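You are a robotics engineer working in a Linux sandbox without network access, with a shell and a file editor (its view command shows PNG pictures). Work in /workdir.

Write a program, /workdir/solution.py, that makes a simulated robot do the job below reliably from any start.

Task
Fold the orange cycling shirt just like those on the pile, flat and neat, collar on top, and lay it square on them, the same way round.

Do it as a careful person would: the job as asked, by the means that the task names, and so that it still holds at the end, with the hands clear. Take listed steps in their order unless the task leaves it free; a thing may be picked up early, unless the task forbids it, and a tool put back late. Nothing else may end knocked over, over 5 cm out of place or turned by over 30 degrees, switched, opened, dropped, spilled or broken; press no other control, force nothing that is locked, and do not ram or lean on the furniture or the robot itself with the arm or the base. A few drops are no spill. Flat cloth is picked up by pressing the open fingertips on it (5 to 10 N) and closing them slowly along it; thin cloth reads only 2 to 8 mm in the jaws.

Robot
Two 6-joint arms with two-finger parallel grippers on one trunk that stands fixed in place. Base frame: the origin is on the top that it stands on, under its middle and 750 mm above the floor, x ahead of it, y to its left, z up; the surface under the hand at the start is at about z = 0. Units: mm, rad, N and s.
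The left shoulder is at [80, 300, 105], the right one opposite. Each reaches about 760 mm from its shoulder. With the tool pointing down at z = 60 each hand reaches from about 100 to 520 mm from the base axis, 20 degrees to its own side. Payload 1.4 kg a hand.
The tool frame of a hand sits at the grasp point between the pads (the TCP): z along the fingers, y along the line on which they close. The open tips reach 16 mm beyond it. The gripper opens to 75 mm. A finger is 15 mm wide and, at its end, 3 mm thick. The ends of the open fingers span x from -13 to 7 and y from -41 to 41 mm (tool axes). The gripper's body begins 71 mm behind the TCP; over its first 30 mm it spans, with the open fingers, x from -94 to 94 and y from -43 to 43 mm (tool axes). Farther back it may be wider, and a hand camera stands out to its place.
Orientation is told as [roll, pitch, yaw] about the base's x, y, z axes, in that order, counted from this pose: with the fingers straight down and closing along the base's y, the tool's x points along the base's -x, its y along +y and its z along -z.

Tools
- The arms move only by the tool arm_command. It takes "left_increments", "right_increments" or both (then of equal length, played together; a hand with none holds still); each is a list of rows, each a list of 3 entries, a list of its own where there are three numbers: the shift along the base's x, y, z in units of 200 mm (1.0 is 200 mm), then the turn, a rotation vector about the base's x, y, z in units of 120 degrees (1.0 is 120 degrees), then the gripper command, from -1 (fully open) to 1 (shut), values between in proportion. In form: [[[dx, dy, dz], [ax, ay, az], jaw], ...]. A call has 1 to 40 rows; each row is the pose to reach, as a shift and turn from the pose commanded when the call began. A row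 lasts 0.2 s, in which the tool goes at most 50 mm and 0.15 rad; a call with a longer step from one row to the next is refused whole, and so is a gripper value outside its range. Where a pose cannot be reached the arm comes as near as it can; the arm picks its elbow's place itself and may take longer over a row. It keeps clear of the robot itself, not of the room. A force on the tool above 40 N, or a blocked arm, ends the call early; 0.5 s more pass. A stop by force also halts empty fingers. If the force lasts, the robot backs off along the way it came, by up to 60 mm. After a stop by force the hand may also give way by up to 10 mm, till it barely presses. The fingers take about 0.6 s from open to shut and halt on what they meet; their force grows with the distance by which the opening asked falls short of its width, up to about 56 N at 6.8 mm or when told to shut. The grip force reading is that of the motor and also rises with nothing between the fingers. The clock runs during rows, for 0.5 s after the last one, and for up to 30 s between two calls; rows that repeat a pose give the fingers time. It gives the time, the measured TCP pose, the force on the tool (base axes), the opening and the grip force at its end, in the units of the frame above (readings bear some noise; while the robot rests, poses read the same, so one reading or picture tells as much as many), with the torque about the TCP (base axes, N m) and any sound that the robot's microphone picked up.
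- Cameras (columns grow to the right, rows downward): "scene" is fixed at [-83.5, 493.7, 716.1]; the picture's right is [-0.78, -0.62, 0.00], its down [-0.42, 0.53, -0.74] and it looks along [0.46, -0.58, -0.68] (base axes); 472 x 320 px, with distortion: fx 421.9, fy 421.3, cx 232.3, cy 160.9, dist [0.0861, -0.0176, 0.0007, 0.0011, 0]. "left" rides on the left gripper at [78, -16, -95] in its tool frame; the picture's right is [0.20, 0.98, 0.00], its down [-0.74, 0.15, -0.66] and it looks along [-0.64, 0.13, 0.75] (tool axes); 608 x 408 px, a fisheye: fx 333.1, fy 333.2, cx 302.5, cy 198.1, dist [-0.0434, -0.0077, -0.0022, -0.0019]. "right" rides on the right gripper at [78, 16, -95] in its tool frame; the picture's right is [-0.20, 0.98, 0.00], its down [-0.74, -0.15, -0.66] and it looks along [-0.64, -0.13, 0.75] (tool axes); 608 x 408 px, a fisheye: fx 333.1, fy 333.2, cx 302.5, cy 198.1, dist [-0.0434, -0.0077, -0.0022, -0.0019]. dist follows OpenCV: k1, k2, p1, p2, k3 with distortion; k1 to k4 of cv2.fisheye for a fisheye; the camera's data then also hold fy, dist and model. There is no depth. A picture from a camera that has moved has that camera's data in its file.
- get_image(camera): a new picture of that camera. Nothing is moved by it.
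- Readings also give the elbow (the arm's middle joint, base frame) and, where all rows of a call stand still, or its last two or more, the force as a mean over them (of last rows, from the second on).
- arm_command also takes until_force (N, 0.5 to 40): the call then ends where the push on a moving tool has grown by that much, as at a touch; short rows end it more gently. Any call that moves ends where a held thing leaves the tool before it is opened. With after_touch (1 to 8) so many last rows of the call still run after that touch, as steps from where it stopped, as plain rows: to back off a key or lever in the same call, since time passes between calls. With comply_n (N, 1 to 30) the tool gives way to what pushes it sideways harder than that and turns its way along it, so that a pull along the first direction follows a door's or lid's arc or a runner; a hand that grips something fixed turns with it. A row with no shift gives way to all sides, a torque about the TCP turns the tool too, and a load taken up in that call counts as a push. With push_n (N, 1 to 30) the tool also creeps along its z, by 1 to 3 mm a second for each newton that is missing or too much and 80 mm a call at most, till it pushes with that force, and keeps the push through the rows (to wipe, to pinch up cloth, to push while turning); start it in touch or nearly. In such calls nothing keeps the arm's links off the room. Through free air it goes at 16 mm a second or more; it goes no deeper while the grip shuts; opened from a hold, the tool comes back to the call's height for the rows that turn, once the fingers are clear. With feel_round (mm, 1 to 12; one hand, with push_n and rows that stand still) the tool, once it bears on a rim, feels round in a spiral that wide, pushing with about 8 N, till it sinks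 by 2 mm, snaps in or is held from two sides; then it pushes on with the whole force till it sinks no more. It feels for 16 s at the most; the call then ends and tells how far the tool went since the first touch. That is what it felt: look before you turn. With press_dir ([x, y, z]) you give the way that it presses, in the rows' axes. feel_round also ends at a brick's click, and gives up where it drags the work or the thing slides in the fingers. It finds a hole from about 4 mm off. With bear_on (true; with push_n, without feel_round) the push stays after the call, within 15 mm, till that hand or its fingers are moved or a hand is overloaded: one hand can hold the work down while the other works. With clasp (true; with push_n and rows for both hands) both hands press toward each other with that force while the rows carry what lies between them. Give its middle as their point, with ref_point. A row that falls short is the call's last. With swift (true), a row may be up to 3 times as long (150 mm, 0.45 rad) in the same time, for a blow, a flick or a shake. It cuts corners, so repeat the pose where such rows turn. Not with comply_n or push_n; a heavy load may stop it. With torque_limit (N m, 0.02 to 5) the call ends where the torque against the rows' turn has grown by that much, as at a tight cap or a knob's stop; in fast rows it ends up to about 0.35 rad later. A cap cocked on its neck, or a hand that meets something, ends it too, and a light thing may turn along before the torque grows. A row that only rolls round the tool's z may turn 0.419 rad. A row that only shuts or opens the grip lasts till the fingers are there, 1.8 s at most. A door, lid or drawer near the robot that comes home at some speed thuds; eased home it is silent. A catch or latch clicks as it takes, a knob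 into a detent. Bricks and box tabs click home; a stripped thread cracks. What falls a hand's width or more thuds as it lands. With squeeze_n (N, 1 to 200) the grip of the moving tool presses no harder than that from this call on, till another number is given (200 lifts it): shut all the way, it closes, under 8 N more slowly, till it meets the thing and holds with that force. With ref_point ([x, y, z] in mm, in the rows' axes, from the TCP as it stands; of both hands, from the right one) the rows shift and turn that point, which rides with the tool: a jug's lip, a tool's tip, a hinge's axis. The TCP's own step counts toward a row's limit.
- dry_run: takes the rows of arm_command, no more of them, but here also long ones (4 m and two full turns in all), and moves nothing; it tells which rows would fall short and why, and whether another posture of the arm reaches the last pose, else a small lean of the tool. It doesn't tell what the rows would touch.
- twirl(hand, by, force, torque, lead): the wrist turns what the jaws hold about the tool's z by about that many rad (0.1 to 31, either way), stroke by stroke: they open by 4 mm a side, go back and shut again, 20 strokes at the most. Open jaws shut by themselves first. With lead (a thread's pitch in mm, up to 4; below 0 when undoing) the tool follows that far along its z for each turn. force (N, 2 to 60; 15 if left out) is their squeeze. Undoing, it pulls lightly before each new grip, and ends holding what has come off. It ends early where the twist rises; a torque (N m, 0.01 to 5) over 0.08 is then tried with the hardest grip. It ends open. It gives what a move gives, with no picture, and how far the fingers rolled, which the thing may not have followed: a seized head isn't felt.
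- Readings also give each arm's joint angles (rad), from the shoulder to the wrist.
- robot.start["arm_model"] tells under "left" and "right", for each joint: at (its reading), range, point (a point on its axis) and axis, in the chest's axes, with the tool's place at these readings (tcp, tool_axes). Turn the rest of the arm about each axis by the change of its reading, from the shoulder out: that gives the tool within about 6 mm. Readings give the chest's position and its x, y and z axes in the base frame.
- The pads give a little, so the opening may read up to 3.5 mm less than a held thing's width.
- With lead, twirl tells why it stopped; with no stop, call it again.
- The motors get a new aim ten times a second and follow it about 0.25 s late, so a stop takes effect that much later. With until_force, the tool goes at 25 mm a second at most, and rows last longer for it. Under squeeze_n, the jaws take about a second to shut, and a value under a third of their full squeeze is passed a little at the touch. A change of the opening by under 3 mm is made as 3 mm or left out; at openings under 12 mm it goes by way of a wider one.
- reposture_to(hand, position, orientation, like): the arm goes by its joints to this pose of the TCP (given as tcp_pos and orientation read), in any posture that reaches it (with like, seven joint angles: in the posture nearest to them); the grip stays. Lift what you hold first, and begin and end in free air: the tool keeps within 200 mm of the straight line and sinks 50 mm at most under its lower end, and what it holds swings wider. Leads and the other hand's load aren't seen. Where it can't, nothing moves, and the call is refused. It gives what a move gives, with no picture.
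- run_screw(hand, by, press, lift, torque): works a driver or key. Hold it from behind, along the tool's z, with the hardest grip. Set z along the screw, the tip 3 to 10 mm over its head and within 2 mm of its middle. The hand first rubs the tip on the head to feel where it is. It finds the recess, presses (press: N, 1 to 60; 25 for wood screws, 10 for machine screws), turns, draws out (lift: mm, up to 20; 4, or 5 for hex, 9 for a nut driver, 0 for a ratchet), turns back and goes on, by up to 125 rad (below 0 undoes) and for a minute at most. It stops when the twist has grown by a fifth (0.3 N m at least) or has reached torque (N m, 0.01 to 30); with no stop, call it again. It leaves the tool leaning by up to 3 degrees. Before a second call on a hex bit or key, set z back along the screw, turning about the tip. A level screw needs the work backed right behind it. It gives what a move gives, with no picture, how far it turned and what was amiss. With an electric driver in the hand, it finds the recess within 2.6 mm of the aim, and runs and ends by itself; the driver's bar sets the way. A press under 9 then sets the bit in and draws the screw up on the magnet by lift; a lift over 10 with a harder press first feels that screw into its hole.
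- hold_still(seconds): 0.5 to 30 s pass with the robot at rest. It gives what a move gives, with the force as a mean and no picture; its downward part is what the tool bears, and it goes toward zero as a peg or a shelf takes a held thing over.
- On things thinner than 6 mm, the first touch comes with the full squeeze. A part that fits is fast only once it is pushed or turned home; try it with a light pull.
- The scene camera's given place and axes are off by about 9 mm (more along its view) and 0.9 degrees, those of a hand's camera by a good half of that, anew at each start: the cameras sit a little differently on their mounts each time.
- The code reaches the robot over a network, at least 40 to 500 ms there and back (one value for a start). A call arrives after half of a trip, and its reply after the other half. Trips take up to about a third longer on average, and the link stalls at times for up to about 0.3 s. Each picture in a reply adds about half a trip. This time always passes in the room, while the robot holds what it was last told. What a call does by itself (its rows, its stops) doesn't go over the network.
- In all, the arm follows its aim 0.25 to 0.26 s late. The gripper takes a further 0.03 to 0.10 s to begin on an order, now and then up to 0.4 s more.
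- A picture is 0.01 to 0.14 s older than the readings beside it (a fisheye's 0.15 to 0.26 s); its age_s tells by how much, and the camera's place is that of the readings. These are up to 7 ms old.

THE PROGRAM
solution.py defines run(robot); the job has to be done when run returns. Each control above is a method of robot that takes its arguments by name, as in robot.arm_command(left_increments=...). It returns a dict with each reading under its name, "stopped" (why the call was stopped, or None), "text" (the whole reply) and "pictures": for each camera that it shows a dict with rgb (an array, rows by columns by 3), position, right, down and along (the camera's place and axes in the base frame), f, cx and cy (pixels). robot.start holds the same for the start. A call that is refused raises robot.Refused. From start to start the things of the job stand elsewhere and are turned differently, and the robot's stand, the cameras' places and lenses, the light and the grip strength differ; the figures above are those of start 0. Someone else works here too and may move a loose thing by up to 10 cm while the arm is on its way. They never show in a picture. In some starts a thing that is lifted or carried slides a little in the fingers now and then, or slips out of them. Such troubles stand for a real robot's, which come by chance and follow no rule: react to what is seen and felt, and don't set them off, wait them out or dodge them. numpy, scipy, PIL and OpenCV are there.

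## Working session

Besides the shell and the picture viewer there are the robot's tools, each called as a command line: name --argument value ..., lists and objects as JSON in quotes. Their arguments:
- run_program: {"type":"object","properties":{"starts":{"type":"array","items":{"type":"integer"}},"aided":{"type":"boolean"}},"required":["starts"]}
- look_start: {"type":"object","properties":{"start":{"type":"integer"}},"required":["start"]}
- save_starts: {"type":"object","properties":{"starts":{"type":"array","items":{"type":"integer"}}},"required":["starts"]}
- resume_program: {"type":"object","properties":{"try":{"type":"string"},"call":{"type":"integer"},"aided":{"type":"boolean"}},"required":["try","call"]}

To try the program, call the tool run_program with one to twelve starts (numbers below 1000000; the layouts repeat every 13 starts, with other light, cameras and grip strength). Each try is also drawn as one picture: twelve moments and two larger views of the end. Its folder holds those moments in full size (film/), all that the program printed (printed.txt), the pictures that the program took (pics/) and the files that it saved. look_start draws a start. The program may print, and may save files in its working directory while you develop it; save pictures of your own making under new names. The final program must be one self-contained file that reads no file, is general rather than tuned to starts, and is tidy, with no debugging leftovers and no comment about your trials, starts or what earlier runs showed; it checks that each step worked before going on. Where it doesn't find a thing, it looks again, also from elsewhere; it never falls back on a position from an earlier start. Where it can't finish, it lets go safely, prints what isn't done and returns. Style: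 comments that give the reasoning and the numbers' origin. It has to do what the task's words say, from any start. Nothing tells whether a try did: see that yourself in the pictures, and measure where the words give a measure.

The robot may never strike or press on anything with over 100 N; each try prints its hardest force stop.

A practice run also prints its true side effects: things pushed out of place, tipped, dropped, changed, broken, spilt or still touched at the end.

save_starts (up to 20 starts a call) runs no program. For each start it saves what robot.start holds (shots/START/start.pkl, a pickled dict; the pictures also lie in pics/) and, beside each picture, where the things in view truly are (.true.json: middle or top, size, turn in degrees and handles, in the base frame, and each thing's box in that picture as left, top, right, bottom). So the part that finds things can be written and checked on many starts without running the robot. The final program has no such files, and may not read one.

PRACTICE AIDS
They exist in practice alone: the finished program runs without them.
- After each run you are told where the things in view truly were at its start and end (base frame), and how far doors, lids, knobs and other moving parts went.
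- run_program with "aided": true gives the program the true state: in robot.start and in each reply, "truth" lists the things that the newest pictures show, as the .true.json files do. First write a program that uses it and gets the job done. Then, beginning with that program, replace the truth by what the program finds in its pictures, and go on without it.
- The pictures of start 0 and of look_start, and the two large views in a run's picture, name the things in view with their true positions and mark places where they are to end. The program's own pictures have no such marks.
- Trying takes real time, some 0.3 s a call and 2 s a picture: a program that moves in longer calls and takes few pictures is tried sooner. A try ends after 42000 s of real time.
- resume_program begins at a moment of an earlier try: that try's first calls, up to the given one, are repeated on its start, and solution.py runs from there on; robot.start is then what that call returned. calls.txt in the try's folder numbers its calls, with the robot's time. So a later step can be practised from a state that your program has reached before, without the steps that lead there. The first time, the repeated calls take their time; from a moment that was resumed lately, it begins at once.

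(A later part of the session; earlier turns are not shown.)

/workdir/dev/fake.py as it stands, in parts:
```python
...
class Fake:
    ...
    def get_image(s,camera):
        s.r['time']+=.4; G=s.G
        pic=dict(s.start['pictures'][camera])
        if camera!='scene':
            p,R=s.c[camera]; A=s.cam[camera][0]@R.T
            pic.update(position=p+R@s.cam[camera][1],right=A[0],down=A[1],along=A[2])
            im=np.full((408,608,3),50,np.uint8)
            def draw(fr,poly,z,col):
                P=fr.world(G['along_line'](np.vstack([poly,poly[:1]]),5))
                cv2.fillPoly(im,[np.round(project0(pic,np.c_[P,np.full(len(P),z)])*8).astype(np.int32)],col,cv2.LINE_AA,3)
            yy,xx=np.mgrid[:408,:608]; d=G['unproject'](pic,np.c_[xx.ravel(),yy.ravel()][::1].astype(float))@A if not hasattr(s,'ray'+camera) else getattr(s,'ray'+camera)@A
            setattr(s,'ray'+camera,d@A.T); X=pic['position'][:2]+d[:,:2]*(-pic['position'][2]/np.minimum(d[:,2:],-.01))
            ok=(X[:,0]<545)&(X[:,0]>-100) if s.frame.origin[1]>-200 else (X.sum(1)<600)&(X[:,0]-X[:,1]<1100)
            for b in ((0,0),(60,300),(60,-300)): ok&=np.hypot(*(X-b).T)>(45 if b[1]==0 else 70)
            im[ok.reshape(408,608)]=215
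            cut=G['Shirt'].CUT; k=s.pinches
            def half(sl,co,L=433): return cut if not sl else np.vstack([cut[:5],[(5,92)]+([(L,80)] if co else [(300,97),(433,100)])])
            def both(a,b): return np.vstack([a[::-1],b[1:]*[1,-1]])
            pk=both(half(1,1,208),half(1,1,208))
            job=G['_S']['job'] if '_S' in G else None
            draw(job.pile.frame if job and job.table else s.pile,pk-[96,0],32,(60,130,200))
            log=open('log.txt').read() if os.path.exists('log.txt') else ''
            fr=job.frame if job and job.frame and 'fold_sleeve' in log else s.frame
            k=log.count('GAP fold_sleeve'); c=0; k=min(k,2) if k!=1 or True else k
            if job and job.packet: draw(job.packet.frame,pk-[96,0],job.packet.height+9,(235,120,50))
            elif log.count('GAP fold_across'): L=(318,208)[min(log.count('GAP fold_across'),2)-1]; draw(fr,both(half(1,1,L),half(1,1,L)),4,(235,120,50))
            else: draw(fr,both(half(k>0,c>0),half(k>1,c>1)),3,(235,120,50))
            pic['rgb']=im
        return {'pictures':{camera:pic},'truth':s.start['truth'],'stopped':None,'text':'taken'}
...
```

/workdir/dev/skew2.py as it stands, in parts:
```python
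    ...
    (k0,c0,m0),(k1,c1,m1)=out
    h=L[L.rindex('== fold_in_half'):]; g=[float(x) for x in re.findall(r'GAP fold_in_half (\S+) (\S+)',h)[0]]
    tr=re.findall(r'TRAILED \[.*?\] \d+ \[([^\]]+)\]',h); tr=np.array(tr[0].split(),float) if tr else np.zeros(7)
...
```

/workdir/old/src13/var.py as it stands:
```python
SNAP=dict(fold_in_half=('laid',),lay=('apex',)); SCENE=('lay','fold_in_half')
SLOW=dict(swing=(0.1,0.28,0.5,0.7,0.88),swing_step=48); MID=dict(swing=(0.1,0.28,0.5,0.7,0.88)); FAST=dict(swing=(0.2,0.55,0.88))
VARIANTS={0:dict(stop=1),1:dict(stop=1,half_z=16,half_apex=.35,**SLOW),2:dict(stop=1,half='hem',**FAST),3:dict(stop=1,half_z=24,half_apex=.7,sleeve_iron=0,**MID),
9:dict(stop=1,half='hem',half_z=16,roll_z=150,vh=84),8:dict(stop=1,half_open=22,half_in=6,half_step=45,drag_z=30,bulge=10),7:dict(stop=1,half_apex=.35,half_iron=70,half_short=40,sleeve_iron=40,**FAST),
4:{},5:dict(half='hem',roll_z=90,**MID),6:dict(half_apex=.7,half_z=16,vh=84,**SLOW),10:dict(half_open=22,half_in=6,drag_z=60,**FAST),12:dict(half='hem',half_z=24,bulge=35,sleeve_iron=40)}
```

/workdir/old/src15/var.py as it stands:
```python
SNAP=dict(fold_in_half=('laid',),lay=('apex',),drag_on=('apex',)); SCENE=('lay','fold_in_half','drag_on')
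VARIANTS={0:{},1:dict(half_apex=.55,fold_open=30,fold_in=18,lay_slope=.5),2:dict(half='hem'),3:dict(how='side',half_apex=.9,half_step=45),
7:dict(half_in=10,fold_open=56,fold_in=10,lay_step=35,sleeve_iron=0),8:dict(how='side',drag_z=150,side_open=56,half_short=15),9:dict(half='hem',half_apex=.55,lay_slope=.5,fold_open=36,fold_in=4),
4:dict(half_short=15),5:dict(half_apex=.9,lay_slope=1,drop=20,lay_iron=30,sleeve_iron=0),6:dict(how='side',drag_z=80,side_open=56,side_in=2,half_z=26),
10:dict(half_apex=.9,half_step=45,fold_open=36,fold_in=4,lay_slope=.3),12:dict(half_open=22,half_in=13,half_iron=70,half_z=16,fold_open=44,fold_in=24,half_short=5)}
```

```bash
cd /workdir; cat src/b_see.py src/c_pile.py
```

```text
# ---------------------------------------------------------------- seeing

def project(lens, rays):
    """Pixels of directions in a fisheye camera's own axes."""
    k = lens["dist"]
    r = np.hypot(rays[..., 0], rays[..., 1]) + 1e-9
    t = np.minimum(np.arctan2(r, rays[..., 2]), 1.45)
    scale = t * (1 + t**2 * (k[0] + t**2 * (k[1] + t**2 * (k[2] + t**2 * k[3])))) / r
    return np.stack([lens["cx"] + lens["f"] * rays[..., 0] * scale,
                     lens["cy"] + lens["fy"] * rays[..., 1] * scale], -1)


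def unproject(lens, pixels):
    K = np.array([[lens["f"], 0, lens["cx"]], [0, lens["fy"], lens["cy"]], [0, 0, 1.0]])
    flat = cv2.fisheye.undistortPoints(pixels.reshape(-1, 1, 2).astype(float), K, np.array(lens["dist"], float))
    return np.c_[flat[:, 0], np.ones(len(pixels))]


def pick(image, pixels):
    """The image's values at these pixels, or at its rim for those beyond it."""
    column, row = np.moveaxis(pixels.round().astype(int), -1, 0)
    return image[row.clip(0, image.shape[0] - 1), column.clip(0, image.shape[1] - 1)]


@functools.lru_cache(None)
def free_field(hand, margin):
    """Where a hand camera's picture shows neither its rim nor the shut fingers. These ride with the
    camera, so their outline is fixed; the left hand's is the mirror image of the right one's."""
    free = np.zeros((408, 608), np.uint8)
    cv2.circle(free, (302, 198), 330, 1, -1)
    fingers = np.array([(303, 148), (321, 148), (345, 205), (424, 300), (424, 315), (466, 315), (480, 408),
                        (165, 408), (170, 345), (218, 335), (222, 290), (285, 205)])
    cv2.fillPoly(free, [fingers if hand == "right" else fingers * [-1, 1] + [605, 0]], 0)
    return cv2.erode(free, np.ones((2 * margin + 1,) * 2), borderValue=0) > 0


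def colours(rgb):
    """Hue in degrees, saturation and value from 0 to 1, after taking out the camera's colour cast
    (judged by the bright, pale pixels, which are mostly table)."""
    image = cv2.GaussianBlur(rgb.astype(np.float32), (0, 0), 0.8)
    pale = (image.min(2) > 0.75 * image.max(2)) & (image.min(2) > 120)
    if pale.sum() > 2000:
        white = np.median(image[pale], axis=0)
        image *= white.mean() / white
    return np.moveaxis(cv2.cvtColor(image / 255, cv2.COLOR_RGB2HSV), -1, 0)


def is_orange(rgb):
    """The hues reach from the red of its shaded folds to short of yellow."""
    hue, saturation, value = colours(rgb)
    return ((hue < 33) | (hue > 352)) & (saturation > 0.36) & (value > 0.25)


def blobs(mask):
    """Outlines, in pixels, of the mask's sizeable patches, the largest first."""
    mask = cv2.morphologyEx(mask.astype(np.uint8), cv2.MORPH_OPEN, np.ones((3, 3)))
    found = cv2.findContours(mask, cv2.RETR_EXTERNAL, cv2.CHAIN_APPROX_NONE)[0]
    return [c[:, 0].astype(float) for c in sorted(found, key=cv2.contourArea, reverse=True)
            if cv2.contourArea(c) > 1500]


class View:
    """A hand camera's picture, with the means to lay it on a level plane."""

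    def __init__(self, picture, arm):
        self.rgb, self.lens, self.arm = picture["rgb"], picture, arm
        self.read_place = np.array(picture["position"], float)
        self.read_axes = np.array([picture["right"], picture["down"], picture["along"]], float)
        _, tool, points, axes = arm.chain(arm.posture() - arm.offsets)
        # How the camera turns and shifts with the six joint offsets and the six of its mount.
        self.sway = np.block([[axes.T, tool, np.zeros((3, 3))],
                              [np.cross(axes, self.read_place - points).T, np.zeros((3, 3)), tool]])
        self.shut = arm.opening < 5

    def pose(self, error=None):
        """The camera's place and axes, set right by this turn and shift or else by the arm's calibration."""
        if error is None:
            error = self.sway @ np.r_[self.arm.offsets, self.arm.mount]
        return self.read_place + error[3:], self.read_axes @ turn(error[:3]).T

    def on_plane(self, rays, z, error=None):
        place, axes = self.pose(error)
        d = rays @ axes
        return place[:2] + d[:, :2] * ((z - place[2]) / np.minimum(d[:, 2], -0.05))[:, None]

    def pixels(self, xy):
        """Where these places on the table are in the picture."""
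        place, axes = self.pose()
        return project(self.lens, (np.insert(xy, 2, 0, axis=-1) - place) @ axes.T)

    def shows(self, xy):
        return pick(free_field(self.arm.hand, 6), self.pixels(xy))

    def edge(self, outline):
        """Rays to an outline, set to a fraction of a pixel, which of them are the thing's own edge
        (and not the picture's or a finger's), and which have the pale table beside them."""
        tangent = np.roll(outline, -3, 0) - np.roll(outline, 3, 0)
        across = tangent[:, ::-1] * [-1, 1] / (np.hypot(*tangent.T)[:, None] + 1e-9)
        probe = outline[:, None] + across[:, None] * np.arange(-4, 4.1, 0.5)[:, None]
        colour = np.stack([map_coordinates(self.rgb[..., i].astype(float), [probe[..., 1], probe[..., 0]],
                                           order=1, mode="nearest") for i in range(3)], -1)
        # The edge lies where the colour has gone half the way from the inner to the outer one.
        inner, outer = colour[:, :2].mean(1), colour[:, -2:].mean(1)
        change = (outer - inner)[:, None]
        share = ((colour - inner[:, None]) * change).sum(-1) / ((change * change).sum(-1) + 1)
        rays = unproject(self.lens, outline + across * (4.25 - 0.5 * share.clip(0, 1).sum(1))[:, None].clip(-2, 2))
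        if self.shut:
            own = pick(free_field(self.arm.hand, 4), outline)
        else:       # open fingers are known by being dark
            own = (outer.max(1) > 110) & (np.abs(outline - [303.5, 203.5]) < [298, 198]).all(1)
        near = np.linalg.norm(self.on_plane(rays, 0) - [300, 0], axis=1) < 800
        return rays, own, own & near & (outer.min(1) > 90) & (outer.min(1) > 0.7 * outer.max(1))

    def orange_edges(self):
        return [self.edge(outline) for outline in blobs(is_orange(self.rgb))[:6]]

    def shirt_edge(self):
        """`edge` for the orange patch that borders most on the table: wood in the room is orange too."""
        return max((e for e in self.orange_edges() if e[2].sum() > 60), key=lambda e: e[2].sum(), default=None)

    def flat_outline(self):
        """Points on the flat shirt's edge."""
        edge = self.shirt_edge()
        return np.zeros((0, 2)) if edge is None else self.on_plane(edge[0][edge[1]], Shirt.THICKNESS)

    def edges_near(self, xy, radius, z):
        """Points near xy where orange cloth borders on the table; the fingers may part it into patches."""
        rays = np.vstack([np.zeros((0, 3))] + [rays[table] for rays, _, table in self.orange_edges()])
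        points = self.on_plane(rays, z)
        return points[np.linalg.norm(points - xy, axis=1) < radius]


class Shirt:
    """A T-shirt's cut in its own frame, from the middle of the collar's back edge.

    The numbers are half the outline of this kind of shirt: collar, shoulder, cuff, armpit and hem
    corner. `stretch` fits them to the one on the table."""

    CUT = np.array([(0, 0), (-2, 23), (-8, 42), (-17, 53), (-5, 66), (28, 147), (62, 210), (94, 260),
                    (187, 203), (170, 165), (433, 165)], float)
    THICKNESS = 2.5

    def __init__(self, stretch=(1, 1)):
        self.half = self.CUT * stretch
        self.outline = np.vstack([self.half[::-1], self.half[1:] * [1, -1]])
        self.top, self.length, self.cuff = self.half[3, 0], self.half[-1, 0], self.half[7:9]


def find_flat_shirt(points):
    """The frame that lays the cut best on these edge points, and their median misfit."""
    points = points[::max(1, len(points) // 120)]
    outline, middle, fits = Shirt().outline, (points.min(0) + points.max(0)) / 2, []
    for angle in np.arange(0, 2 * np.pi, np.pi / 8):
        fit = least_squares(lambda x: edge_distance(Frame(x[:2], x[2]).local(points), outline),
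                            np.r_[middle - 200 * toward(angle), angle], loss="soft_l1", f_scale=8,
                            x_scale=[1, 1, 0.005], max_nfev=25)
        fits.append((fit.cost, Frame(fit.x[:2], wrap(fit.x[2])), np.median(np.abs(fit.fun))))
    return min(fits, key=lambda f: f[0])[1:]


def calibrate(views, frame):
    """Fits the shirt's place and size and both arms' errors so that all views of the flat shirt agree.

    Sets the arms' offsets and mounts; returns the shirt's frame, its cut and the worst view's misfit."""
    seen = [(view, view.shirt_edge()) for view in views]
    seen = [(view, edge[0][edge[2]][::4]) for view, edge in seen if edge is not None]
    # Expected sizes of the unknowns: the shirt's five, twelve for each arm (the joints' add up to the
    # stated 2 to 6 degrees at the hand) and six for each view, for the joints' play.
    arm_spread = np.r_[np.radians([1, 1, 1.5, 1.5, 1.5, 2.5, 0.4, 0.4, 0.4]), 3, 3, 3]
    view_spread = np.r_[np.radians([0.3] * 3), 1.5, 1.5, 1.5]
    spread = np.r_[100, 100, 0.3, 0.01, 0.01, arm_spread, arm_spread, np.tile(view_spread, len(seen))]
    x = np.zeros(len(spread))

    def misfit(view, rays, y):
        points = frame.moved(y[:2], y[2]).local(view.on_plane(rays, Shirt.THICKNESS, y[5:]))
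        return edge_distance(points, Shirt(1 + y[3:5]).outline)

    # Gauss-Newton steps that trust the edges ever more, down to about a pixel on the table.
    nudges = np.diag(np.r_[0.1, 0.1, [2e-4] * 6, 0.1, 0.1, 0.1])
    for noise in (12, 8, 6, 5, 4, 3, 3, 2, 2, 1.5, 1.5, 1.5):
        curvature, pull, errors = np.diag(spread**-2), x / spread**2, []
        for i, (view, rays) in enumerate(seen):
            mix = np.zeros((11, len(x)))
            mix[:5, :5] = np.eye(5)
            first = 5 + 12 * HANDS.index(view.arm.hand)
            mix[5:, first:first + 12] = view.sway
            mix[5:, 29 + 6 * i:35 + 6 * i] = np.eye(6)
            y = mix @ x
            error = misfit(view, rays, y)
            J = np.array([(misfit(view, rays, y + d) - error) / d.sum() for d in nudges]).T @ mix
            # Points far worse than most of their view count for little.
            errors.append(np.median(np.abs(error)))
            trusted = max(noise, 2.5 * errors[-1])
            weight = 1 / (1 + (error / trusted)**2)**2 / max(noise, 0.3 * trusted)**2
            curvature += J.T @ (J * weight[:, None])
            pull += J.T @ (error * weight)
        x -= np.linalg.solve(curvature, pull)
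    for view, _ in seen:
        first = 5 + 12 * HANDS.index(view.arm.hand)
        view.arm.offsets, view.arm.mount = x[first:first + 6], x[first + 6:first + 12]
    return frame.moved(x[:2], x[2]), Shirt(1 + x[3:5]), max(errors)


def follow(frame, marks, outline, view):
    """The frame moved so that those of its marks that the view shows lie on the outline."""
    tree = cKDTree(outline)

    def misfit(x):
        places = frame.moved(x[:2], x[2]).world(marks)
        # A hidden mark counts as a fair miss, so that it neither drags the frame nor is a refuge.
        return np.where(view.shows(places), tree.query(places)[0], 12)

    # Someone may have moved the shirt by up to 100 mm.
    guesses = sorted(itertools.product(range(-100, 101, 20), range(-100, 101, 20), (-0.15, 0, 0.15)),
                     key=lambda x: np.minimum(misfit(x), 25).sum())
    fit = min((least_squares(misfit, x, loss="cauchy", f_scale=5, x_scale=[1, 1, 0.005], max_nfev=30)
               for x in [(0, 0, 0)] + guesses[:5]), key=lambda fit: fit.cost)
    return frame.moved(fit.x[:2], fit.x[2])


class Table:
    """A map, in cells of 10 mm, of where the views show the pale table or the flat shirt on it."""

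    CELLS = np.stack(np.meshgrid(np.arange(0, 800, 10.0), np.arange(-800, 800, 10.0), indexing="ij"), -1)

    def __init__(self, views, pile):
        votes = np.zeros(self.CELLS.shape[:2])
        for view in views:
            eye, (_, saturation, value) = view.pose()[0], colours(view.rgb)
            bare = pick((saturation < 0.25) & (value > 0.45) | is_orange(view.rgb), view.pixels(self.CELLS))
            steep = np.linalg.norm(self.CELLS - eye[:2], axis=-1) < 1.5 * eye[2]
            votes += (view.shut & steep & view.shows(self.CELLS)) * np.where(bare, 1.1, -1)
        # The pile hides the table under and just behind it.
        free = np.pad((votes > 0) | (pile.distance(self.CELLS) < 25), 1).astype(np.uint8)
        free = cv2.morphologyEx(free, cv2.MORPH_CLOSE, np.ones((3, 3)))
        self.margins = 10 * cv2.distanceTransform(free, cv2.DIST_L2, 3) - 5

    def margin(self, points):
        """How far each point lies from the table's edge or anything fixed on it."""
        return pick(self.margins, ((points - self.CELLS[0, 0]) / 10 + 1)[..., ::-1])


class Packet:
    """A folded shirt: its frame (from its middle, u from the collar to the fold), its size, and a
    height: for the pile that of its top, for the orange shirt that of what it lies on."""

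    THICKNESS = 21.0    # of a folded shirt; the bulge of its edge lies half as high

    def __init__(self, frame, length, width, height=0.0):
        self.frame, self.length, self.width, self.height = frame, length, width, height

    def distance(self, points, frame=None):
        beyond = np.abs((frame or self.frame).local(points)) - [self.length / 2, self.width / 2]
        return np.linalg.norm(np.maximum(beyond, 0), axis=-1)


def side_lines(local):
    """Slope and offset of the left and right edges of a long patch, from the middle of its length."""
    u0, u1 = local[:, 0].min(), local[:, 0].max()
    middle = local[np.abs(local[:, 0] - (u0 + u1) / 2) < 0.33 * (u1 - u0)]
    centre = (middle[:, 1].min() + middle[:, 1].max()) / 2
    return [np.polyfit(*middle[side * (middle[:, 1] - centre) > 0].T, 1) for side in (1, -1)]


def width_of(local):
    left, right = side_lines(local)
    return left[1] - right[1]


def square_up(points, frame):
    """The frame shifted sideways and turned to run midway between these points' two side edges."""
    for _ in range(2):
        left, right = side_lines(frame.local(points))
        frame = frame.moved([0, (left[1] + right[1]) / 2], np.arctan((left[0] + right[0]) / 2))
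    return frame


def end_at(local, v, way):
    """How far along u an outline reaches at this v, forward (way 1) or backward (-1)."""
    half = local[way * (local[:, 0] - local[:, 0].mean()) >= 0]
    off = np.abs(half[:, 1] - v)
    return way * (way * half[off <= max(7, off.min()), 0]).max()


def fit_packet(points, height=0.0):
    """The packet whose outline these points are, and the depth of the collar's notch, which tells
    that end from the fold. The collar's two points stand 0.27 of the width off the middle."""
    centre, size, degrees = cv2.minAreaRect(points.astype(np.float32))
    frame = square_up(points, Frame(centre, np.radians(degrees + (90 if size[1] > size[0] else 0))))
    u, v = frame.local(points).T
    width = width_of(frame.local(points))

    def notch(way):
        middle, wings = np.abs(v) < 0.08 * width, np.abs(np.abs(v) - 0.27 * width) < 0.1 * width
        if not middle.any() or not wings.any():
            return 0.0
        return np.mean([(way * u[wings & (s * v > 0)]).max(initial=0) for s in (1, -1)]) - (way * u[middle]).max()

    depths = notch(-1), notch(1)
    frame = frame.moved([(u.min() + u.max()) / 2, 0], 0 if depths[0] > depths[1] else np.pi)
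    return Packet(frame, np.ptp(u), width, height), max(depths) - min(depths)


def refit_packet(points, expected):
    """The orange packet by its outline. Where the hem hides the collar's notch, it is taken to lie
    roughly as expected. Its ends leave out a stray corner and the bulge of the fold."""
    packet, notch = fit_packet(points)
    note("notch", float(notch), float(np.degrees(expected.frame.seen(packet.frame)[1])))
    frame = square_up(points, packet.frame if notch > 8 else expected.frame)
    near, far = np.percentile(frame.local(points)[:, 0], [1, 92])
    frame = frame.moved([(near + far) / 2, 0])
    return Packet(frame, far - near, width_of(frame.local(points)), expected.height)


def pile_edges(view):
    """For each coloured patch, other than orange, that stands on the table: rays to the top shirt's
    own edge, going by the patch's chief colour, and the share of that edge which is in sight."""
    hue, saturation, value = colours(view.rgb)
    coloured = (saturation > 0.3) & (value > 0.15) & ~is_orange(view.rgb)
    for outline in blobs(coloured)[:8]:
        if view.edge(outline)[2].mean() < 0.3:
            continue
        patch = cv2.fillPoly(np.zeros(hue.shape, np.uint8), [outline.astype(np.int32)], 1).astype(bool) & coloured
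        chief = np.argmax(np.histogram(hue[patch], 24, (0, 360))[0]) * 15 + 7.5
        for top in blobs(patch & (np.abs(wrap(np.radians(hue - chief))) < 0.7))[:1]:
            rays, own, _ = view.edge(top)
            yield rays[own], own.mean()


def see_pile(view, height):
    """The pile, if it is so high and this view shows the whole edge of a folded shirt with its collar."""
    for rays, whole in pile_edges(view):
        if whole > 0.97 and len(rays) > 50:
            points = view.on_plane(rays, height - Packet.THICKNESS / 2)
            size = cv2.minAreaRect(points.astype(np.float32))[1]
            if min(size) > 120 and max(size) < 330:
                pile, notch = fit_packet(points, height)
                if notch > 6:
                    return pile
    return None


def pile_height(views, piles, shirt):
    """The pile's true height, in whole shirts, from how long it looks at the height taken for it:
    a folded shirt's outline is half as long as the flat one's, less 5 mm for the turn."""
    heights, bulge = [], Packet.THICKNESS / 2
    for view, pile in zip(views, piles):
        eye = view.pose()[0][2] + bulge
        heights.append(eye - (eye - pile.height) * ((shirt.length - shirt.top) / 2 - 5) / pile.length)
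    note("height", np.array(heights))
    return Packet.THICKNESS * max(2, round(np.mean(heights) / Packet.THICKNESS))
```

```bash
cd /workdir; cat dev/hooks.py; cat dev/fk.sh; ls dev runs | head -150
```

```text
# ======================= development only =======================
import warnings; warnings.simplefilter('ignore')
import time as _time, pickle as _pickle, traceback as _tb
_S = dict(n=0, t0=_time.time(), views=[], job=None)
def _log(*a):
    with open('log.txt', 'a') as f: print(*a, file=f)
def _top(view, frame, z, ur, vr, res=1.0):
    U, V = np.meshgrid(np.arange(*ur, res), np.arange(*vr, res), indexing='ij')
    xy = frame.world(np.stack([U, V], -1)); c, A = view.pose()
    uv = project(view.lens, (np.dstack([xy, np.full(U.shape, z)]) - c) @ A.T).astype(np.float32)
    im = cv2.remap(np.ascontiguousarray(view.rgb[:, :, ::-1]), uv[..., 0], uv[..., 1], cv2.INTER_CUBIC)
    for u in range(-200, 600, 50):
        for v in range(-300, 301, 50):
            cv2.circle(im, (int((v - vr[0]) / res), int((u - ur[0]) / res)), 1, (255, 0, 0) if u and v else (0, 160, 0), -1)
    return im
def _save(im, tag):
    _S['n'] += 1; cv2.imwrite(f"v{_S['n']:02d}_{tag}.jpg", im, [1, 93])
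def _keep(tag, view, frame):
    _S['views'].append(dict(tag=tag, hand=view.arm.hand, lens=view.lens, pose=view.pose(), shut=view.shut, origin=frame.origin, angle=frame.angle))
    _pickle.dump(_S['views'], open('views.pkl', 'wb'))
_S['moves'] = []
def _detail(w):
    A, B = w
    for qa, qb in zip(w[A], w[B]):
        (pa, Ta), (pb, Tb) = A.tip(qa), B.tip(qb); v = unit(pa - pb); g0 = Goal(np.zeros(3), 0, np.zeros(3))
        sa, sb = A.misfit(qa, g0, 0)[1], B.misfit(qb, g0, 0)[1]
        g = np.linalg.norm(sa[:, None] - sb, axis=-1) - A.RADII[:, None] - A.RADII
        d = lambda T: '%3.0f/%3.0f cam%4.1f' % (np.degrees(np.arcsin(T[:, 2] @ v)), np.degrees(np.arcsin(T[:2, 2] @ -normal(v))), T[:, 0] @ v)
        _log('  PLANDETAIL', np.round(pa), np.round(pb), 'sep %.0f gap %.0f' % (np.linalg.norm(pa - pb), g.min()), np.unravel_index(g.argmin(), g.shape)[0], np.unravel_index(g.argmin(), g.shape)[1], d(Ta), d(Tb), np.round(qa, 1), np.round(qb, 1))
    return True
def note(what, *a):
    r = np.round; job = _S['job']
    if what in ('hover', 'shut', 'pinched', 'apex', 'laid'):
        if what == 'pinched': _log('GAP', job.stage, *[x.read('finger_gap') for x in a])
        if what in SNAP.get(job.stage, ()):
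            for arm in a:
                v = arm.picture(); _keep(what, v, job.frame); _save(v.rgb[:, :, ::-1], job.stage + '_' + what + arm.hand[0])
            if what in ('apex', 'laid') and job.stage in SCENE: _save(job.robot.get_image(camera='scene')['pictures']['scene']['rgb'][:, :, ::-1], job.stage + '_' + what + 'S')
    elif what == 'moved':
        arm, rows, aim, o = a; tip, tool = arm.tip(); err = arm.read_pose()[0] - aim[0]; R = arm.reading
        _S['moves'].append(dict(hand=arm.hand, aim=aim, q=arm.posture() - arm.offsets, F=arm.read('wrist_force'), T=arm.read('wrist_torque'), o=o, text=R.get('text'), n=len(rows)))
        _pickle.dump(_S['moves'], open('moves.pkl', 'wb'))
        _log(f" t={R['time']:.1f} {arm.hand[0]} n={len(rows)} tip {r(tip)} err {r(err)} lean {np.degrees(np.arccos(-tool[2,2])):.0f} hd {np.degrees(bearing(tool[:,1])):.0f} F {arm.read('wrist_force')} gap {arm.read('finger_gap')} q {r(arm.posture(),1)}", 'sw' if o else '', R['stopped'] or '', 'SHORT '+R['text'].split('arm can:')[1].split(chr(10))[0][:110] if 'arm can:' in R.get('text','') else '')
        if R['stopped'] and 'held thing' not in R['stopped']: print('stop', job.stage, R['stopped'][15:70])
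    elif what == 'plan' and len(a[0]) == 2: _detail(a[0]); _log('PLAN lr', round(a[1], 1))
    elif what == 'plan':
        _log('PLAN', ''.join(x.hand[0] for x in a[0]), round(a[1], 1))
        for arm, way in a[0].items():
            for q in way: tip, T = arm.tip(q); _log('  PLANDETAIL', r(tip), 'reach %.0f lean %.0f hd %.0f' % (arm.reach(tip[:2]), np.degrees(np.arccos(-T[2, 2])), np.degrees(bearing(T[:, 1]))), r(q, 2))
    elif what == 'trouble': _log(_tb.format_exc())
    elif what == 'calibrated': _log('CAL', r(job.frame.origin), r(np.degrees(job.frame.angle), 1), r(job.shirt.half[-1]), r(a[1], 2), [r(np.degrees(x.offsets), 1) for x in job.arms]); _variant(job.frame.origin)
    elif what == 'pile': p = job.pile; _log('PILE', r(p.frame.origin), r(np.degrees(p.frame.angle), 1), r(p.length), r(p.width), p.height); a[1:] and _keep(what, a[1], p.frame)
    elif what == 'table': _save(np.clip(job.table.margins*1.5+(job.table.margins>0)*60,0,255).astype(np.uint8)[::-1,::-1].repeat(2,0).repeat(2,1), 'table')
    elif what == 'watch':
        _log('WATCH', a[1].arm.hand, r(job.frame.origin), r(np.degrees(job.frame.angle), 1)); _keep(what, a[1], job.frame)
        _save(_top(a[1], job.frame, 6, (-50, 470), (-190, 190)), 'top')
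    elif what == 'packet':
        p = job.packet; _log('PACKET', a[1].arm.hand, r(p.frame.origin), r(np.degrees(p.frame.angle), 1), r(p.length), r(p.width)); _keep(what, a[1], p.frame)
        if not p.height: _save(_top(a[1], p.frame, 12, (-160, 160), (-150, 150), .7), 'pack')
        else: _save(_top(a[1], job.pile.frame, 52, (-160, 160), (-150, 150), .7), 'final')
    elif what == 'final':
        _keep(what, a[1], job.pile.frame); _save(_top(a[1], job.pile.frame, 55, (-160, 160), (-150, 150), .7), 'final')
    else: _log(what.upper(), *[r(x, 2) if isinstance(x, (np.ndarray, float)) else x for x in a])
def _staged(name):
    fn = getattr(Job, name)
    def g(self, *a, **k):
        self.stage = name; _log('==', name); out = fn(self, *a, **k)
        if out is False: _log('FAILED', name)
        return out
    setattr(Job, name, g)
for _n in ('survey', 'fold_sleeve', 'slide', 'fold_in_half', 'lay', 'push_pile'): _staged(_n)
_init = Job.__init__
def _init2(self, robot): _init(self, robot); _S['job'] = self
Job.__init__ = _init2
def _variant(neck):
    key = int(np.argmin(np.linalg.norm(np.array(NECKS) - neck[:2], axis=1)))
    globals().update(VARIANTS.get(key, {})); _log('VARIANT', key, VARIANTS.get(key))
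_run = run
def run(robot):
    try: _run(robot)
    except Exception: _log(_tb.format_exc()); print(_tb.format_exc()[-120:])
    _log('real', round(_time.time() - _S['t0']))
#!/bin/sh
# usage: fk.sh a b ... : runs the stand-in robot on these starts, two at a time; logs in /tmp/fk_N
for s in "$@"; do echo $s; done | xargs -P2 -I{} sh -c 'sed "s#/tmp/fk#/tmp/fk_{}#g" /workdir/dev/fake.py > /tmp/fake_{}.py; OMP_NUM_THREADS=1 OPENBLAS_NUM_THREADS=1 python3 /tmp/fake_{}.py {} 2>&1 | uniq -w 22 | tail -12'
dev:
c1.py
c2.py
c3.py
cal.py
cal2.py
cal3.py
caldata.pkl
cloth.py
clr.py
clr2.py
clr3.py
clrfit.py
clrfit2.py
crop.py
e1.py
e2.py
e3.py
e4.py
e5.py
e6.py
ear2.py
fake.py
finals.py
firstfinal.py
fk.sh
flare.py
front.py
gaps.py
hang.py
hems.py
hems2.py
hooks.py
lab.py
lab2.py
labplan.py
labview.py
lib.py
m.png
m0.png
m023.png
m030.png
m1.png
m2.png
m3.png
ma.png
map.py
map2.py
map3.py
mast.py
mast2.py
mb.png
meas.py
mklab.py
mklab2.py
mont.py
prepost.py
pushes.py
reach.py
recal.py
recal_all.py
search.py
show.py
side.py
skew.py
skew2.py
slip.py
state101.py
state67.py
state70.py
state75.py
state_x.py
strips.py
summ.py
swing.py
t.py
tbare.py
tcal.py
tfollow.py
tpile.py
trial.py
var.py
viz.py
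widths.py
x11.py

runs:
002_start1
003_start1
004_start0
004_start1
004_start2
004_start3
004_start7
004_start8
005_start0
005_start11
005_start2
005_start4
005_start6
005_start9
006_start0
006_start1
006_start10
006_start11
006_start2
006_start3
006_start4
006_start5
006_start6
006_start7
006_start8
006_start9
007_start0
007_start1
007_start10
007_start11
007_start12
007_start2
007_start3
007_start4
007_start5
007_start7
007_start8
007_start9
008_start0
008_start1
008_start2
008_start4
008_start5
008_start7
009_start0
009_start1
009_start2
009_start3
009_start7
009_start8
010_start0
010_start1
010_start10
010_start11
010_start12
010_start2
010_start3
010_start4
010_start5
010_start6
010_start7
010_start8
011_start0
```

```bash
cd /workdir; cat dev/trial.py; cat lab2.sh; cat dev/var.py; cat runs/037*/log.txt | tail -40
```

```text
def trial(job):
    arms = job.arms; low = aimed(arms); pic('low')
    high = shifted(low, [0, 0, 40])
    move(through(high), 20, 18); pic('high')
    move(through(high, high), 20, 0); _log('GAPS', [a.read('finger_gap') for a in arms]); pic('shut')
    move(through(low, low), 20, [18, 50]); pic('wide')
    back = shifted(low, [-45 * a.tip(q)[1][:, 2] for a, q in low.items()])
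    move(through(back), 20, 50); pic('back')
    move(through(back, back, back), 20, 0); _log('GAPS', [a.read('finger_gap') for a in arms]); pic('shut')
cat src/a_base.py src/b_see.py src/c_pile.py src/d_job.py dev/hooks.py dev/var.py dev/state_x.py dev/lab2.py dev/trial.py > solution.py; python3 -m py_compile solution.py
NECKS=[[78.0, 8.0], [94.0, 34.0], [71.0, 1.0], [94.0, 2.0], [301.0, -393.0], [268.0, -405.0], [293.0, -365.0], [75.0, -7.0], [82.0, -34.0], [86.0, 65.0], [290.0, -404.0], [273.0, -378.0], [291.0, -401.0]]
SNAP=dict(); SCENE=()
VARIANTS={}
 t=103.8 l n=3 tip [147. 105.  66.] err [-1.  1. -5.] lean 20 hd 159 F [-0.9 -1.  -1.2] gap 18.4 q [ 0.7 -0.3  2.4  1.1  1.2  1.9]   
 t=103.8 r n=3 tip [122. -15.  67.] err [-0. -2. -5.] lean 33 hd 172 F [ 0.4 -0.1 -1.8] gap 17.6 q [ 1.   0.2  1.9  1.1  1.  -0.3]   
 t=105.2 l n=2 tip [147. 105.  67.] err [-0.  1. -5.] lean 20 hd 158 F [-1.  -0.6 -0.6] gap 0.0 q [ 0.7 -0.3  2.4  1.1  1.2  1.9]   
 t=105.2 r n=2 tip [123. -14.  68.] err [-0. -2. -5.] lean 33 hd 172 F [-0.5  0.   0.6] gap 1.4 q [ 1.   0.2  1.9  1.1  1.  -0.3]   
GAPS [array(0.), array(1.4)]
 t=107.0 l n=4 tip [149. 102.  35.] err [ 2. -1.  3.] lean 19 hd 159 F [0.6 0.8 1. ] gap 50.0 q [ 0.7 -0.3  2.5  0.9  1.2  1.9]   
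 t=107.0 r n=4 tip [122. -11.  36.] err [-0.  2.  4.] lean 32 hd 173 F [-0.1 -0.7  1.4] gap 49.7 q [ 1.1  0.3  1.9  1.   1.  -0.3]   
 t=108.4 l n=3 tip [154. 115.  72.] err [-2. -0. -2.] lean 19 hd 159 F [ 1.2 -0.7 -1.5] gap 50.0 q [ 0.6 -0.3  2.3  1.2  1.2  1.8]   
 t=108.4 r n=3 tip [140. -24.  66.] err [-3. -1. -5.] lean 31 hd 172 F [-0.7  0.5 -2. ] gap 49.7 q [ 1.   0.2  1.9  1.1  1.  -0.4]   
 t=110.4 l n=3 tip [153. 115.  73.] err [-2. -0. -1.] lean 19 hd 159 F [-1.2  0.2 -1.8] gap 0.0 q [ 0.6 -0.3  2.3  1.2  1.2  1.8]   
 t=110.4 r n=3 tip [140. -24.  66.] err [-3. -1. -4.] lean 31 hd 172 F [-0.6  1.5 -0.5] gap 0.0 q [ 1.   0.2  1.9  1.1  1.  -0.4]   
GAPS [array(0.), array(0.)]
```

```bash
cd /workdir; for r in 023 030 031 035; do echo RUN $r; grep -h "GAP fold_in_half" runs/${r}_start*/log.txt | tr '\n' ';' | sed 's/GAP fold_in_half//g'; echo; grep -h "GAP fold_sleeve" runs/${r}_start*/log.txt | tr '\n' ';' | sed 's/GAP fold_sleeve//g'; echo;  grep -h "GAP lay" runs/${r}_start*/log.txt | tr '\n' ';' | sed 's/GAP lay//g'; echo; grep -h NOTCH runs/${r}_start*/log.txt | tr '\n' ';' | sed 's/NOTCH//g'; echo; done
```

```text
RUN 023
 2.9 1.9; 3.0 3.5; 3.1 2.5; 2.7 5.4; 2.9 3.4; 3.4 1.9; 3.1 3.8; 3.2 3.7; 2.4 3.0; 3.2 4.8; 2.7 2.3; 2.7 3.1;
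 2.6; 2.9; 3.0; 2.8; 3.6; 3.2; 2.7; 3.1; 2.9; 2.6; 3.0; 3.0; 3.7; 2.8; 3.2; 3.1; 3.0; 3.6; 2.8; 3.0; 3.1; 2.7; 3.1; 3.1;
 7.0 6.0; 6.9 8.1; 6.5 6.2; 5.3 5.2; 6.1 4.8; 4.8 3.4; 6.2 6.2; 6.1 6.5; 6.2 5.5; 5.9 5.4; 7.5 5.4; 6.3 6.0; 5.0 4.0; 6.6 6.6; 6.8 6.3;
 13.32 1.56; 14.05 -6.79; 14.24 -0.33; 6.41 -4.16; 14.47 -6.55; 13.97 4.12; 13.39 0.33; 11.69 1.47; 13.39 -1.29; 13.37 -1.66; 14.59 8.32; 15.02 4.55; 14.89 0.26; 5.01 -1.91; 6.05 4.69; 9.18 8.58; 9.09 -2.29; 9.21 -1.35; 10.2 -2.41; 9.44 -11.02; 9.02 0.95; 14.31 -1.99; 6.67 -104.49; 5.71 -102.07; 1.95 -100.7; 14.02 15.62; 16.14 2.45; 15.81 0.7; 9.92 -0.54; 8.94 0.03; 9.04 4.47; 15.97 6.89; 14.88 -12.93; 15.16 0.19; 11.26 -3.79; 14.62 5.76; 14.65 6.26; 14.49 0.15; 11.52 -0.23; 10.45 2.7; 14.4 1.83; 14.01 6.39; 14.08 0.23; 12.22 0.27; 14.26 4.34; 14.53 7.64; 14.24 0.32; 7.95 -0.76; 7.4 0.32; 7.43 1.96; 14.9 -7.75; 14.43 -7.11; 14.65 0.7; 8.42 -1.49; 8.06 0.62; 8.26 0.75; 14.76 -10.54; 14.36 6.64; 14.14 -0.27; 11.39 -2.09; 10.72 0.26; 10.02 1.17; 10.38 1.24; 10.71 1.95; 13.5 2.11; 14.57 6.38; 14.6 0.13; 7.12 -0.5;
RUN 030
 3.8 3.3; 3.1 3.8; 2.8 3.6; 3.1 1.2; 3.6 1.3; 2.9 1.5; 3.4 1.6; 3.6 4.5; 3.4 2.9; 3.2 2.7; 3.0 3.2; 2.2 1.8; 2.7 3.4; 3.6 1.7; 2.4 2.4;
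 3.8; 3.0; 3.0; 2.9; 2.8; 2.8; 2.9; 2.9; 3.6; 3.0; 3.6; 3.1; 3.4; 2.9; 2.9; 3.2; 2.9; 2.9; 3.4; 3.6; 2.9; 3.1; 3.6; 3.2;
 6.8 7.0; 6.1 6.8; 6.0 6.8; 6.3 5.1; 6.9 6.3; 7.0 5.0; 6.7 5.9; 5.6 6.4; 6.5 6.1; 6.3 5.4; 6.5 5.8; 6.4 5.6;
 5.33 -14.33; 5.49 9.98; 5.5 0.26; 7.54 -2.01; 13.58 1.31; 14.71 7.41; 14.68 0.25; 9.09 -3.2; 15.08 -3.36; 14.36 -7.33; 14.44 2.11; 6.33 0.17; 6.64 -0.18; 10.09 12.83; 11.5 -10.53; 11.66 0.28; 8.48 -0.99; 7.23 1.16; 7.63 0.82; 15.47 5.49; 15.46 4.18; 14.86 0.24; 11.1 -3.4; 10.35 -0.33; 11.22 -0.03; 13.92 4.23; 14.89 5.72; 14.71 0.24; 10.38 2.03; 12.06 -2.38; 12.51 0.93; 12.17 1.61; 13.86 -3.62; 14.0 -0.07; 10.62 1.04; 14.63 4.91; 14.93 5.76; 14.86 0.06; 7.81 0.2; 13.36 10.93; 12.74 -6.79; 13.18 1.01; 9.99 -2.54; 14.72 -8.18; 14.88 -7.53; 14.49 0.01; 7.49 -1.49; 7.06 0.88; 7.08 0.83; 15.88 1.22; 14.89 -6.93; 13.97 1.22; 12.03 -0.39; 12.01 1.58; 12.25 2.56; 13.94 16.61; 14.26 9.13; 14.83 0.18; 6.71 -6.9;
RUN 031
 3.6 1.9; 4.2 1.5; 3.9 2.0; 3.1 1.9; 3.1 2.9; 2.7 1.9; 3.2 2.6; 2.7 1.5; 3.2 1.9; 3.5 3.1; 3.1 0.0; 2.9 2.0; 2.9 2.4; 3.6 2.8; 2.6 3.3;
 3.1; 3.1; 3.1; 3.2; 3.7; 3.7; 3.9; 3.1; 3.8; 4.2; 3.2; 3.2; 3.2; 2.7; 3.1; 3.1; 3.5; 2.9; 2.9; 2.9; 3.6; 3.0; 3.3; 3.0;
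 6.6 7.3; 5.3 5.6; 5.2 7.5; 6.8 6.1; 8.1 5.5; 5.7 4.9; 5.0 5.3; 6.6 6.6; 6.2 5.7; 6.6 6.4; 5.2 6.7;
 16.1 3.96; 16.32 -12.38; 16.6 -0.09; 14.46 0.64; 14.17 -0.5; 14.46 -1.09; 1.02 -178.46; 1.49 175.07; 0.47 -0.21; 7.79 -3.37; 13.36 0.53; 13.8 -9.16; 13.42 -0.05; 7.08 -4.07; 15.75 2.29; 14.93 4.32; 14.95 0.28; 9.14 0.3; 8.66 -0.1; 13.52 -0.13; 16.37 10.71; 16.72 0.21; 7.89 2.17; 8.23 8.65; 8.28 -1.09; 8.07 -0.37; 15.01 5.59; 14.42 8.28; 15.27 0.31; 4.76 1.12; 5.26 0.05; 5.55 0.78; 9.15 10.6; 10.63 4.2; 11.06 0.39; 9.97 -1.98; 8.76 0.0; 9.01 4.54; 14.67 3.6; 13.69 5.55; 13.52 0.31; 8.28 -2.21; 14.23 -1.37; 14.83 -7.06; 11.83 2.86; 9.2 1.9; 14.92 1.16; 13.51 5.55; 13.87 0.25; 11.08 -1.86; 12.37 5.68; 14.52 5.65; 14.25 0.23; 10.25 1.15; 9.35 -0.12; 10.05 0.63; 14.74 -7.95; 14.08 5.29; 14.4 0.42; 9.55 1.1; 7.44 4.59; 8.03 0.66;
RUN 035
 2.4 1.6; 2.7 2.0; 3.9 2.7; 2.8 2.0; 0.8 3.1; 4.7 4.3; 3.5 2.0; 2.1 3.1; 3.1 1.6; 2.3 3.5; 2.2 2.9; 3.6 2.2; 3.4 1.3; 3.6 2.6; 3.2 2.3;
 2.8; 3.2; 3.1; 2.7; 3.5; 3.5; 3.2; 3.0; 3.1; 3.9; 3.1; 2.9; 2.8; 3.1; 2.7; 2.7; 3.1; 3.0; 2.9; 3.2; 2.6; 2.9; 2.9; 2.6;
 7.2 7.2; 6.5 6.8; 6.2 6.2; 7.0 6.8; 7.0 7.8; 6.8 6.9; 5.2 6.6; 7.8 8.2; 6.8 6.6; 7.0 6.8; 5.8 7.0;
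 15.85 1.87; 15.67 -8.19; 15.58 0.19; 10.95 0.47; 13.67 0.18; 15.67 -6.62; 15.62 0.13; 11.24 1.24; 14.8 0.74; 14.86 -6.49; 14.59 0.92; 10.99 0.65; 11.0 0.58; 12.44 4.64; 12.9 -24.09; 13.07 0.42; 7.72 3.74; 4.6 -3.58; 5.06 -3.88; 5.7 2.24; 4.77 -11.7; 4.78 0.36; 7.82 -0.31; 8.1 0.15; 7.03 0.49; 14.79 -9.92; 15.51 6.27; 15.4 0.15; 12.86 0.83; 12.73 -0.36; 12.58 4.94; 14.94 -3.85; 14.51 -12.69; 14.26 0.18; 11.28 -1.32; 3.01 -0.53; 2.81 4.48; 4.36 0.56; 9.13 176.12; 15.68 1.44; 14.73 8.38; 14.48 0.06; 12.25 0.45; 361.1 -159.33; 6.06 -0.09; 9.78 7.85; 8.69 0.33; 12.9 -0.92; 13.05 2.11; 12.91 1.87; 14.27 1.57; 13.57 7.22; 14.15 0.35; 11.19 -2.1;
```

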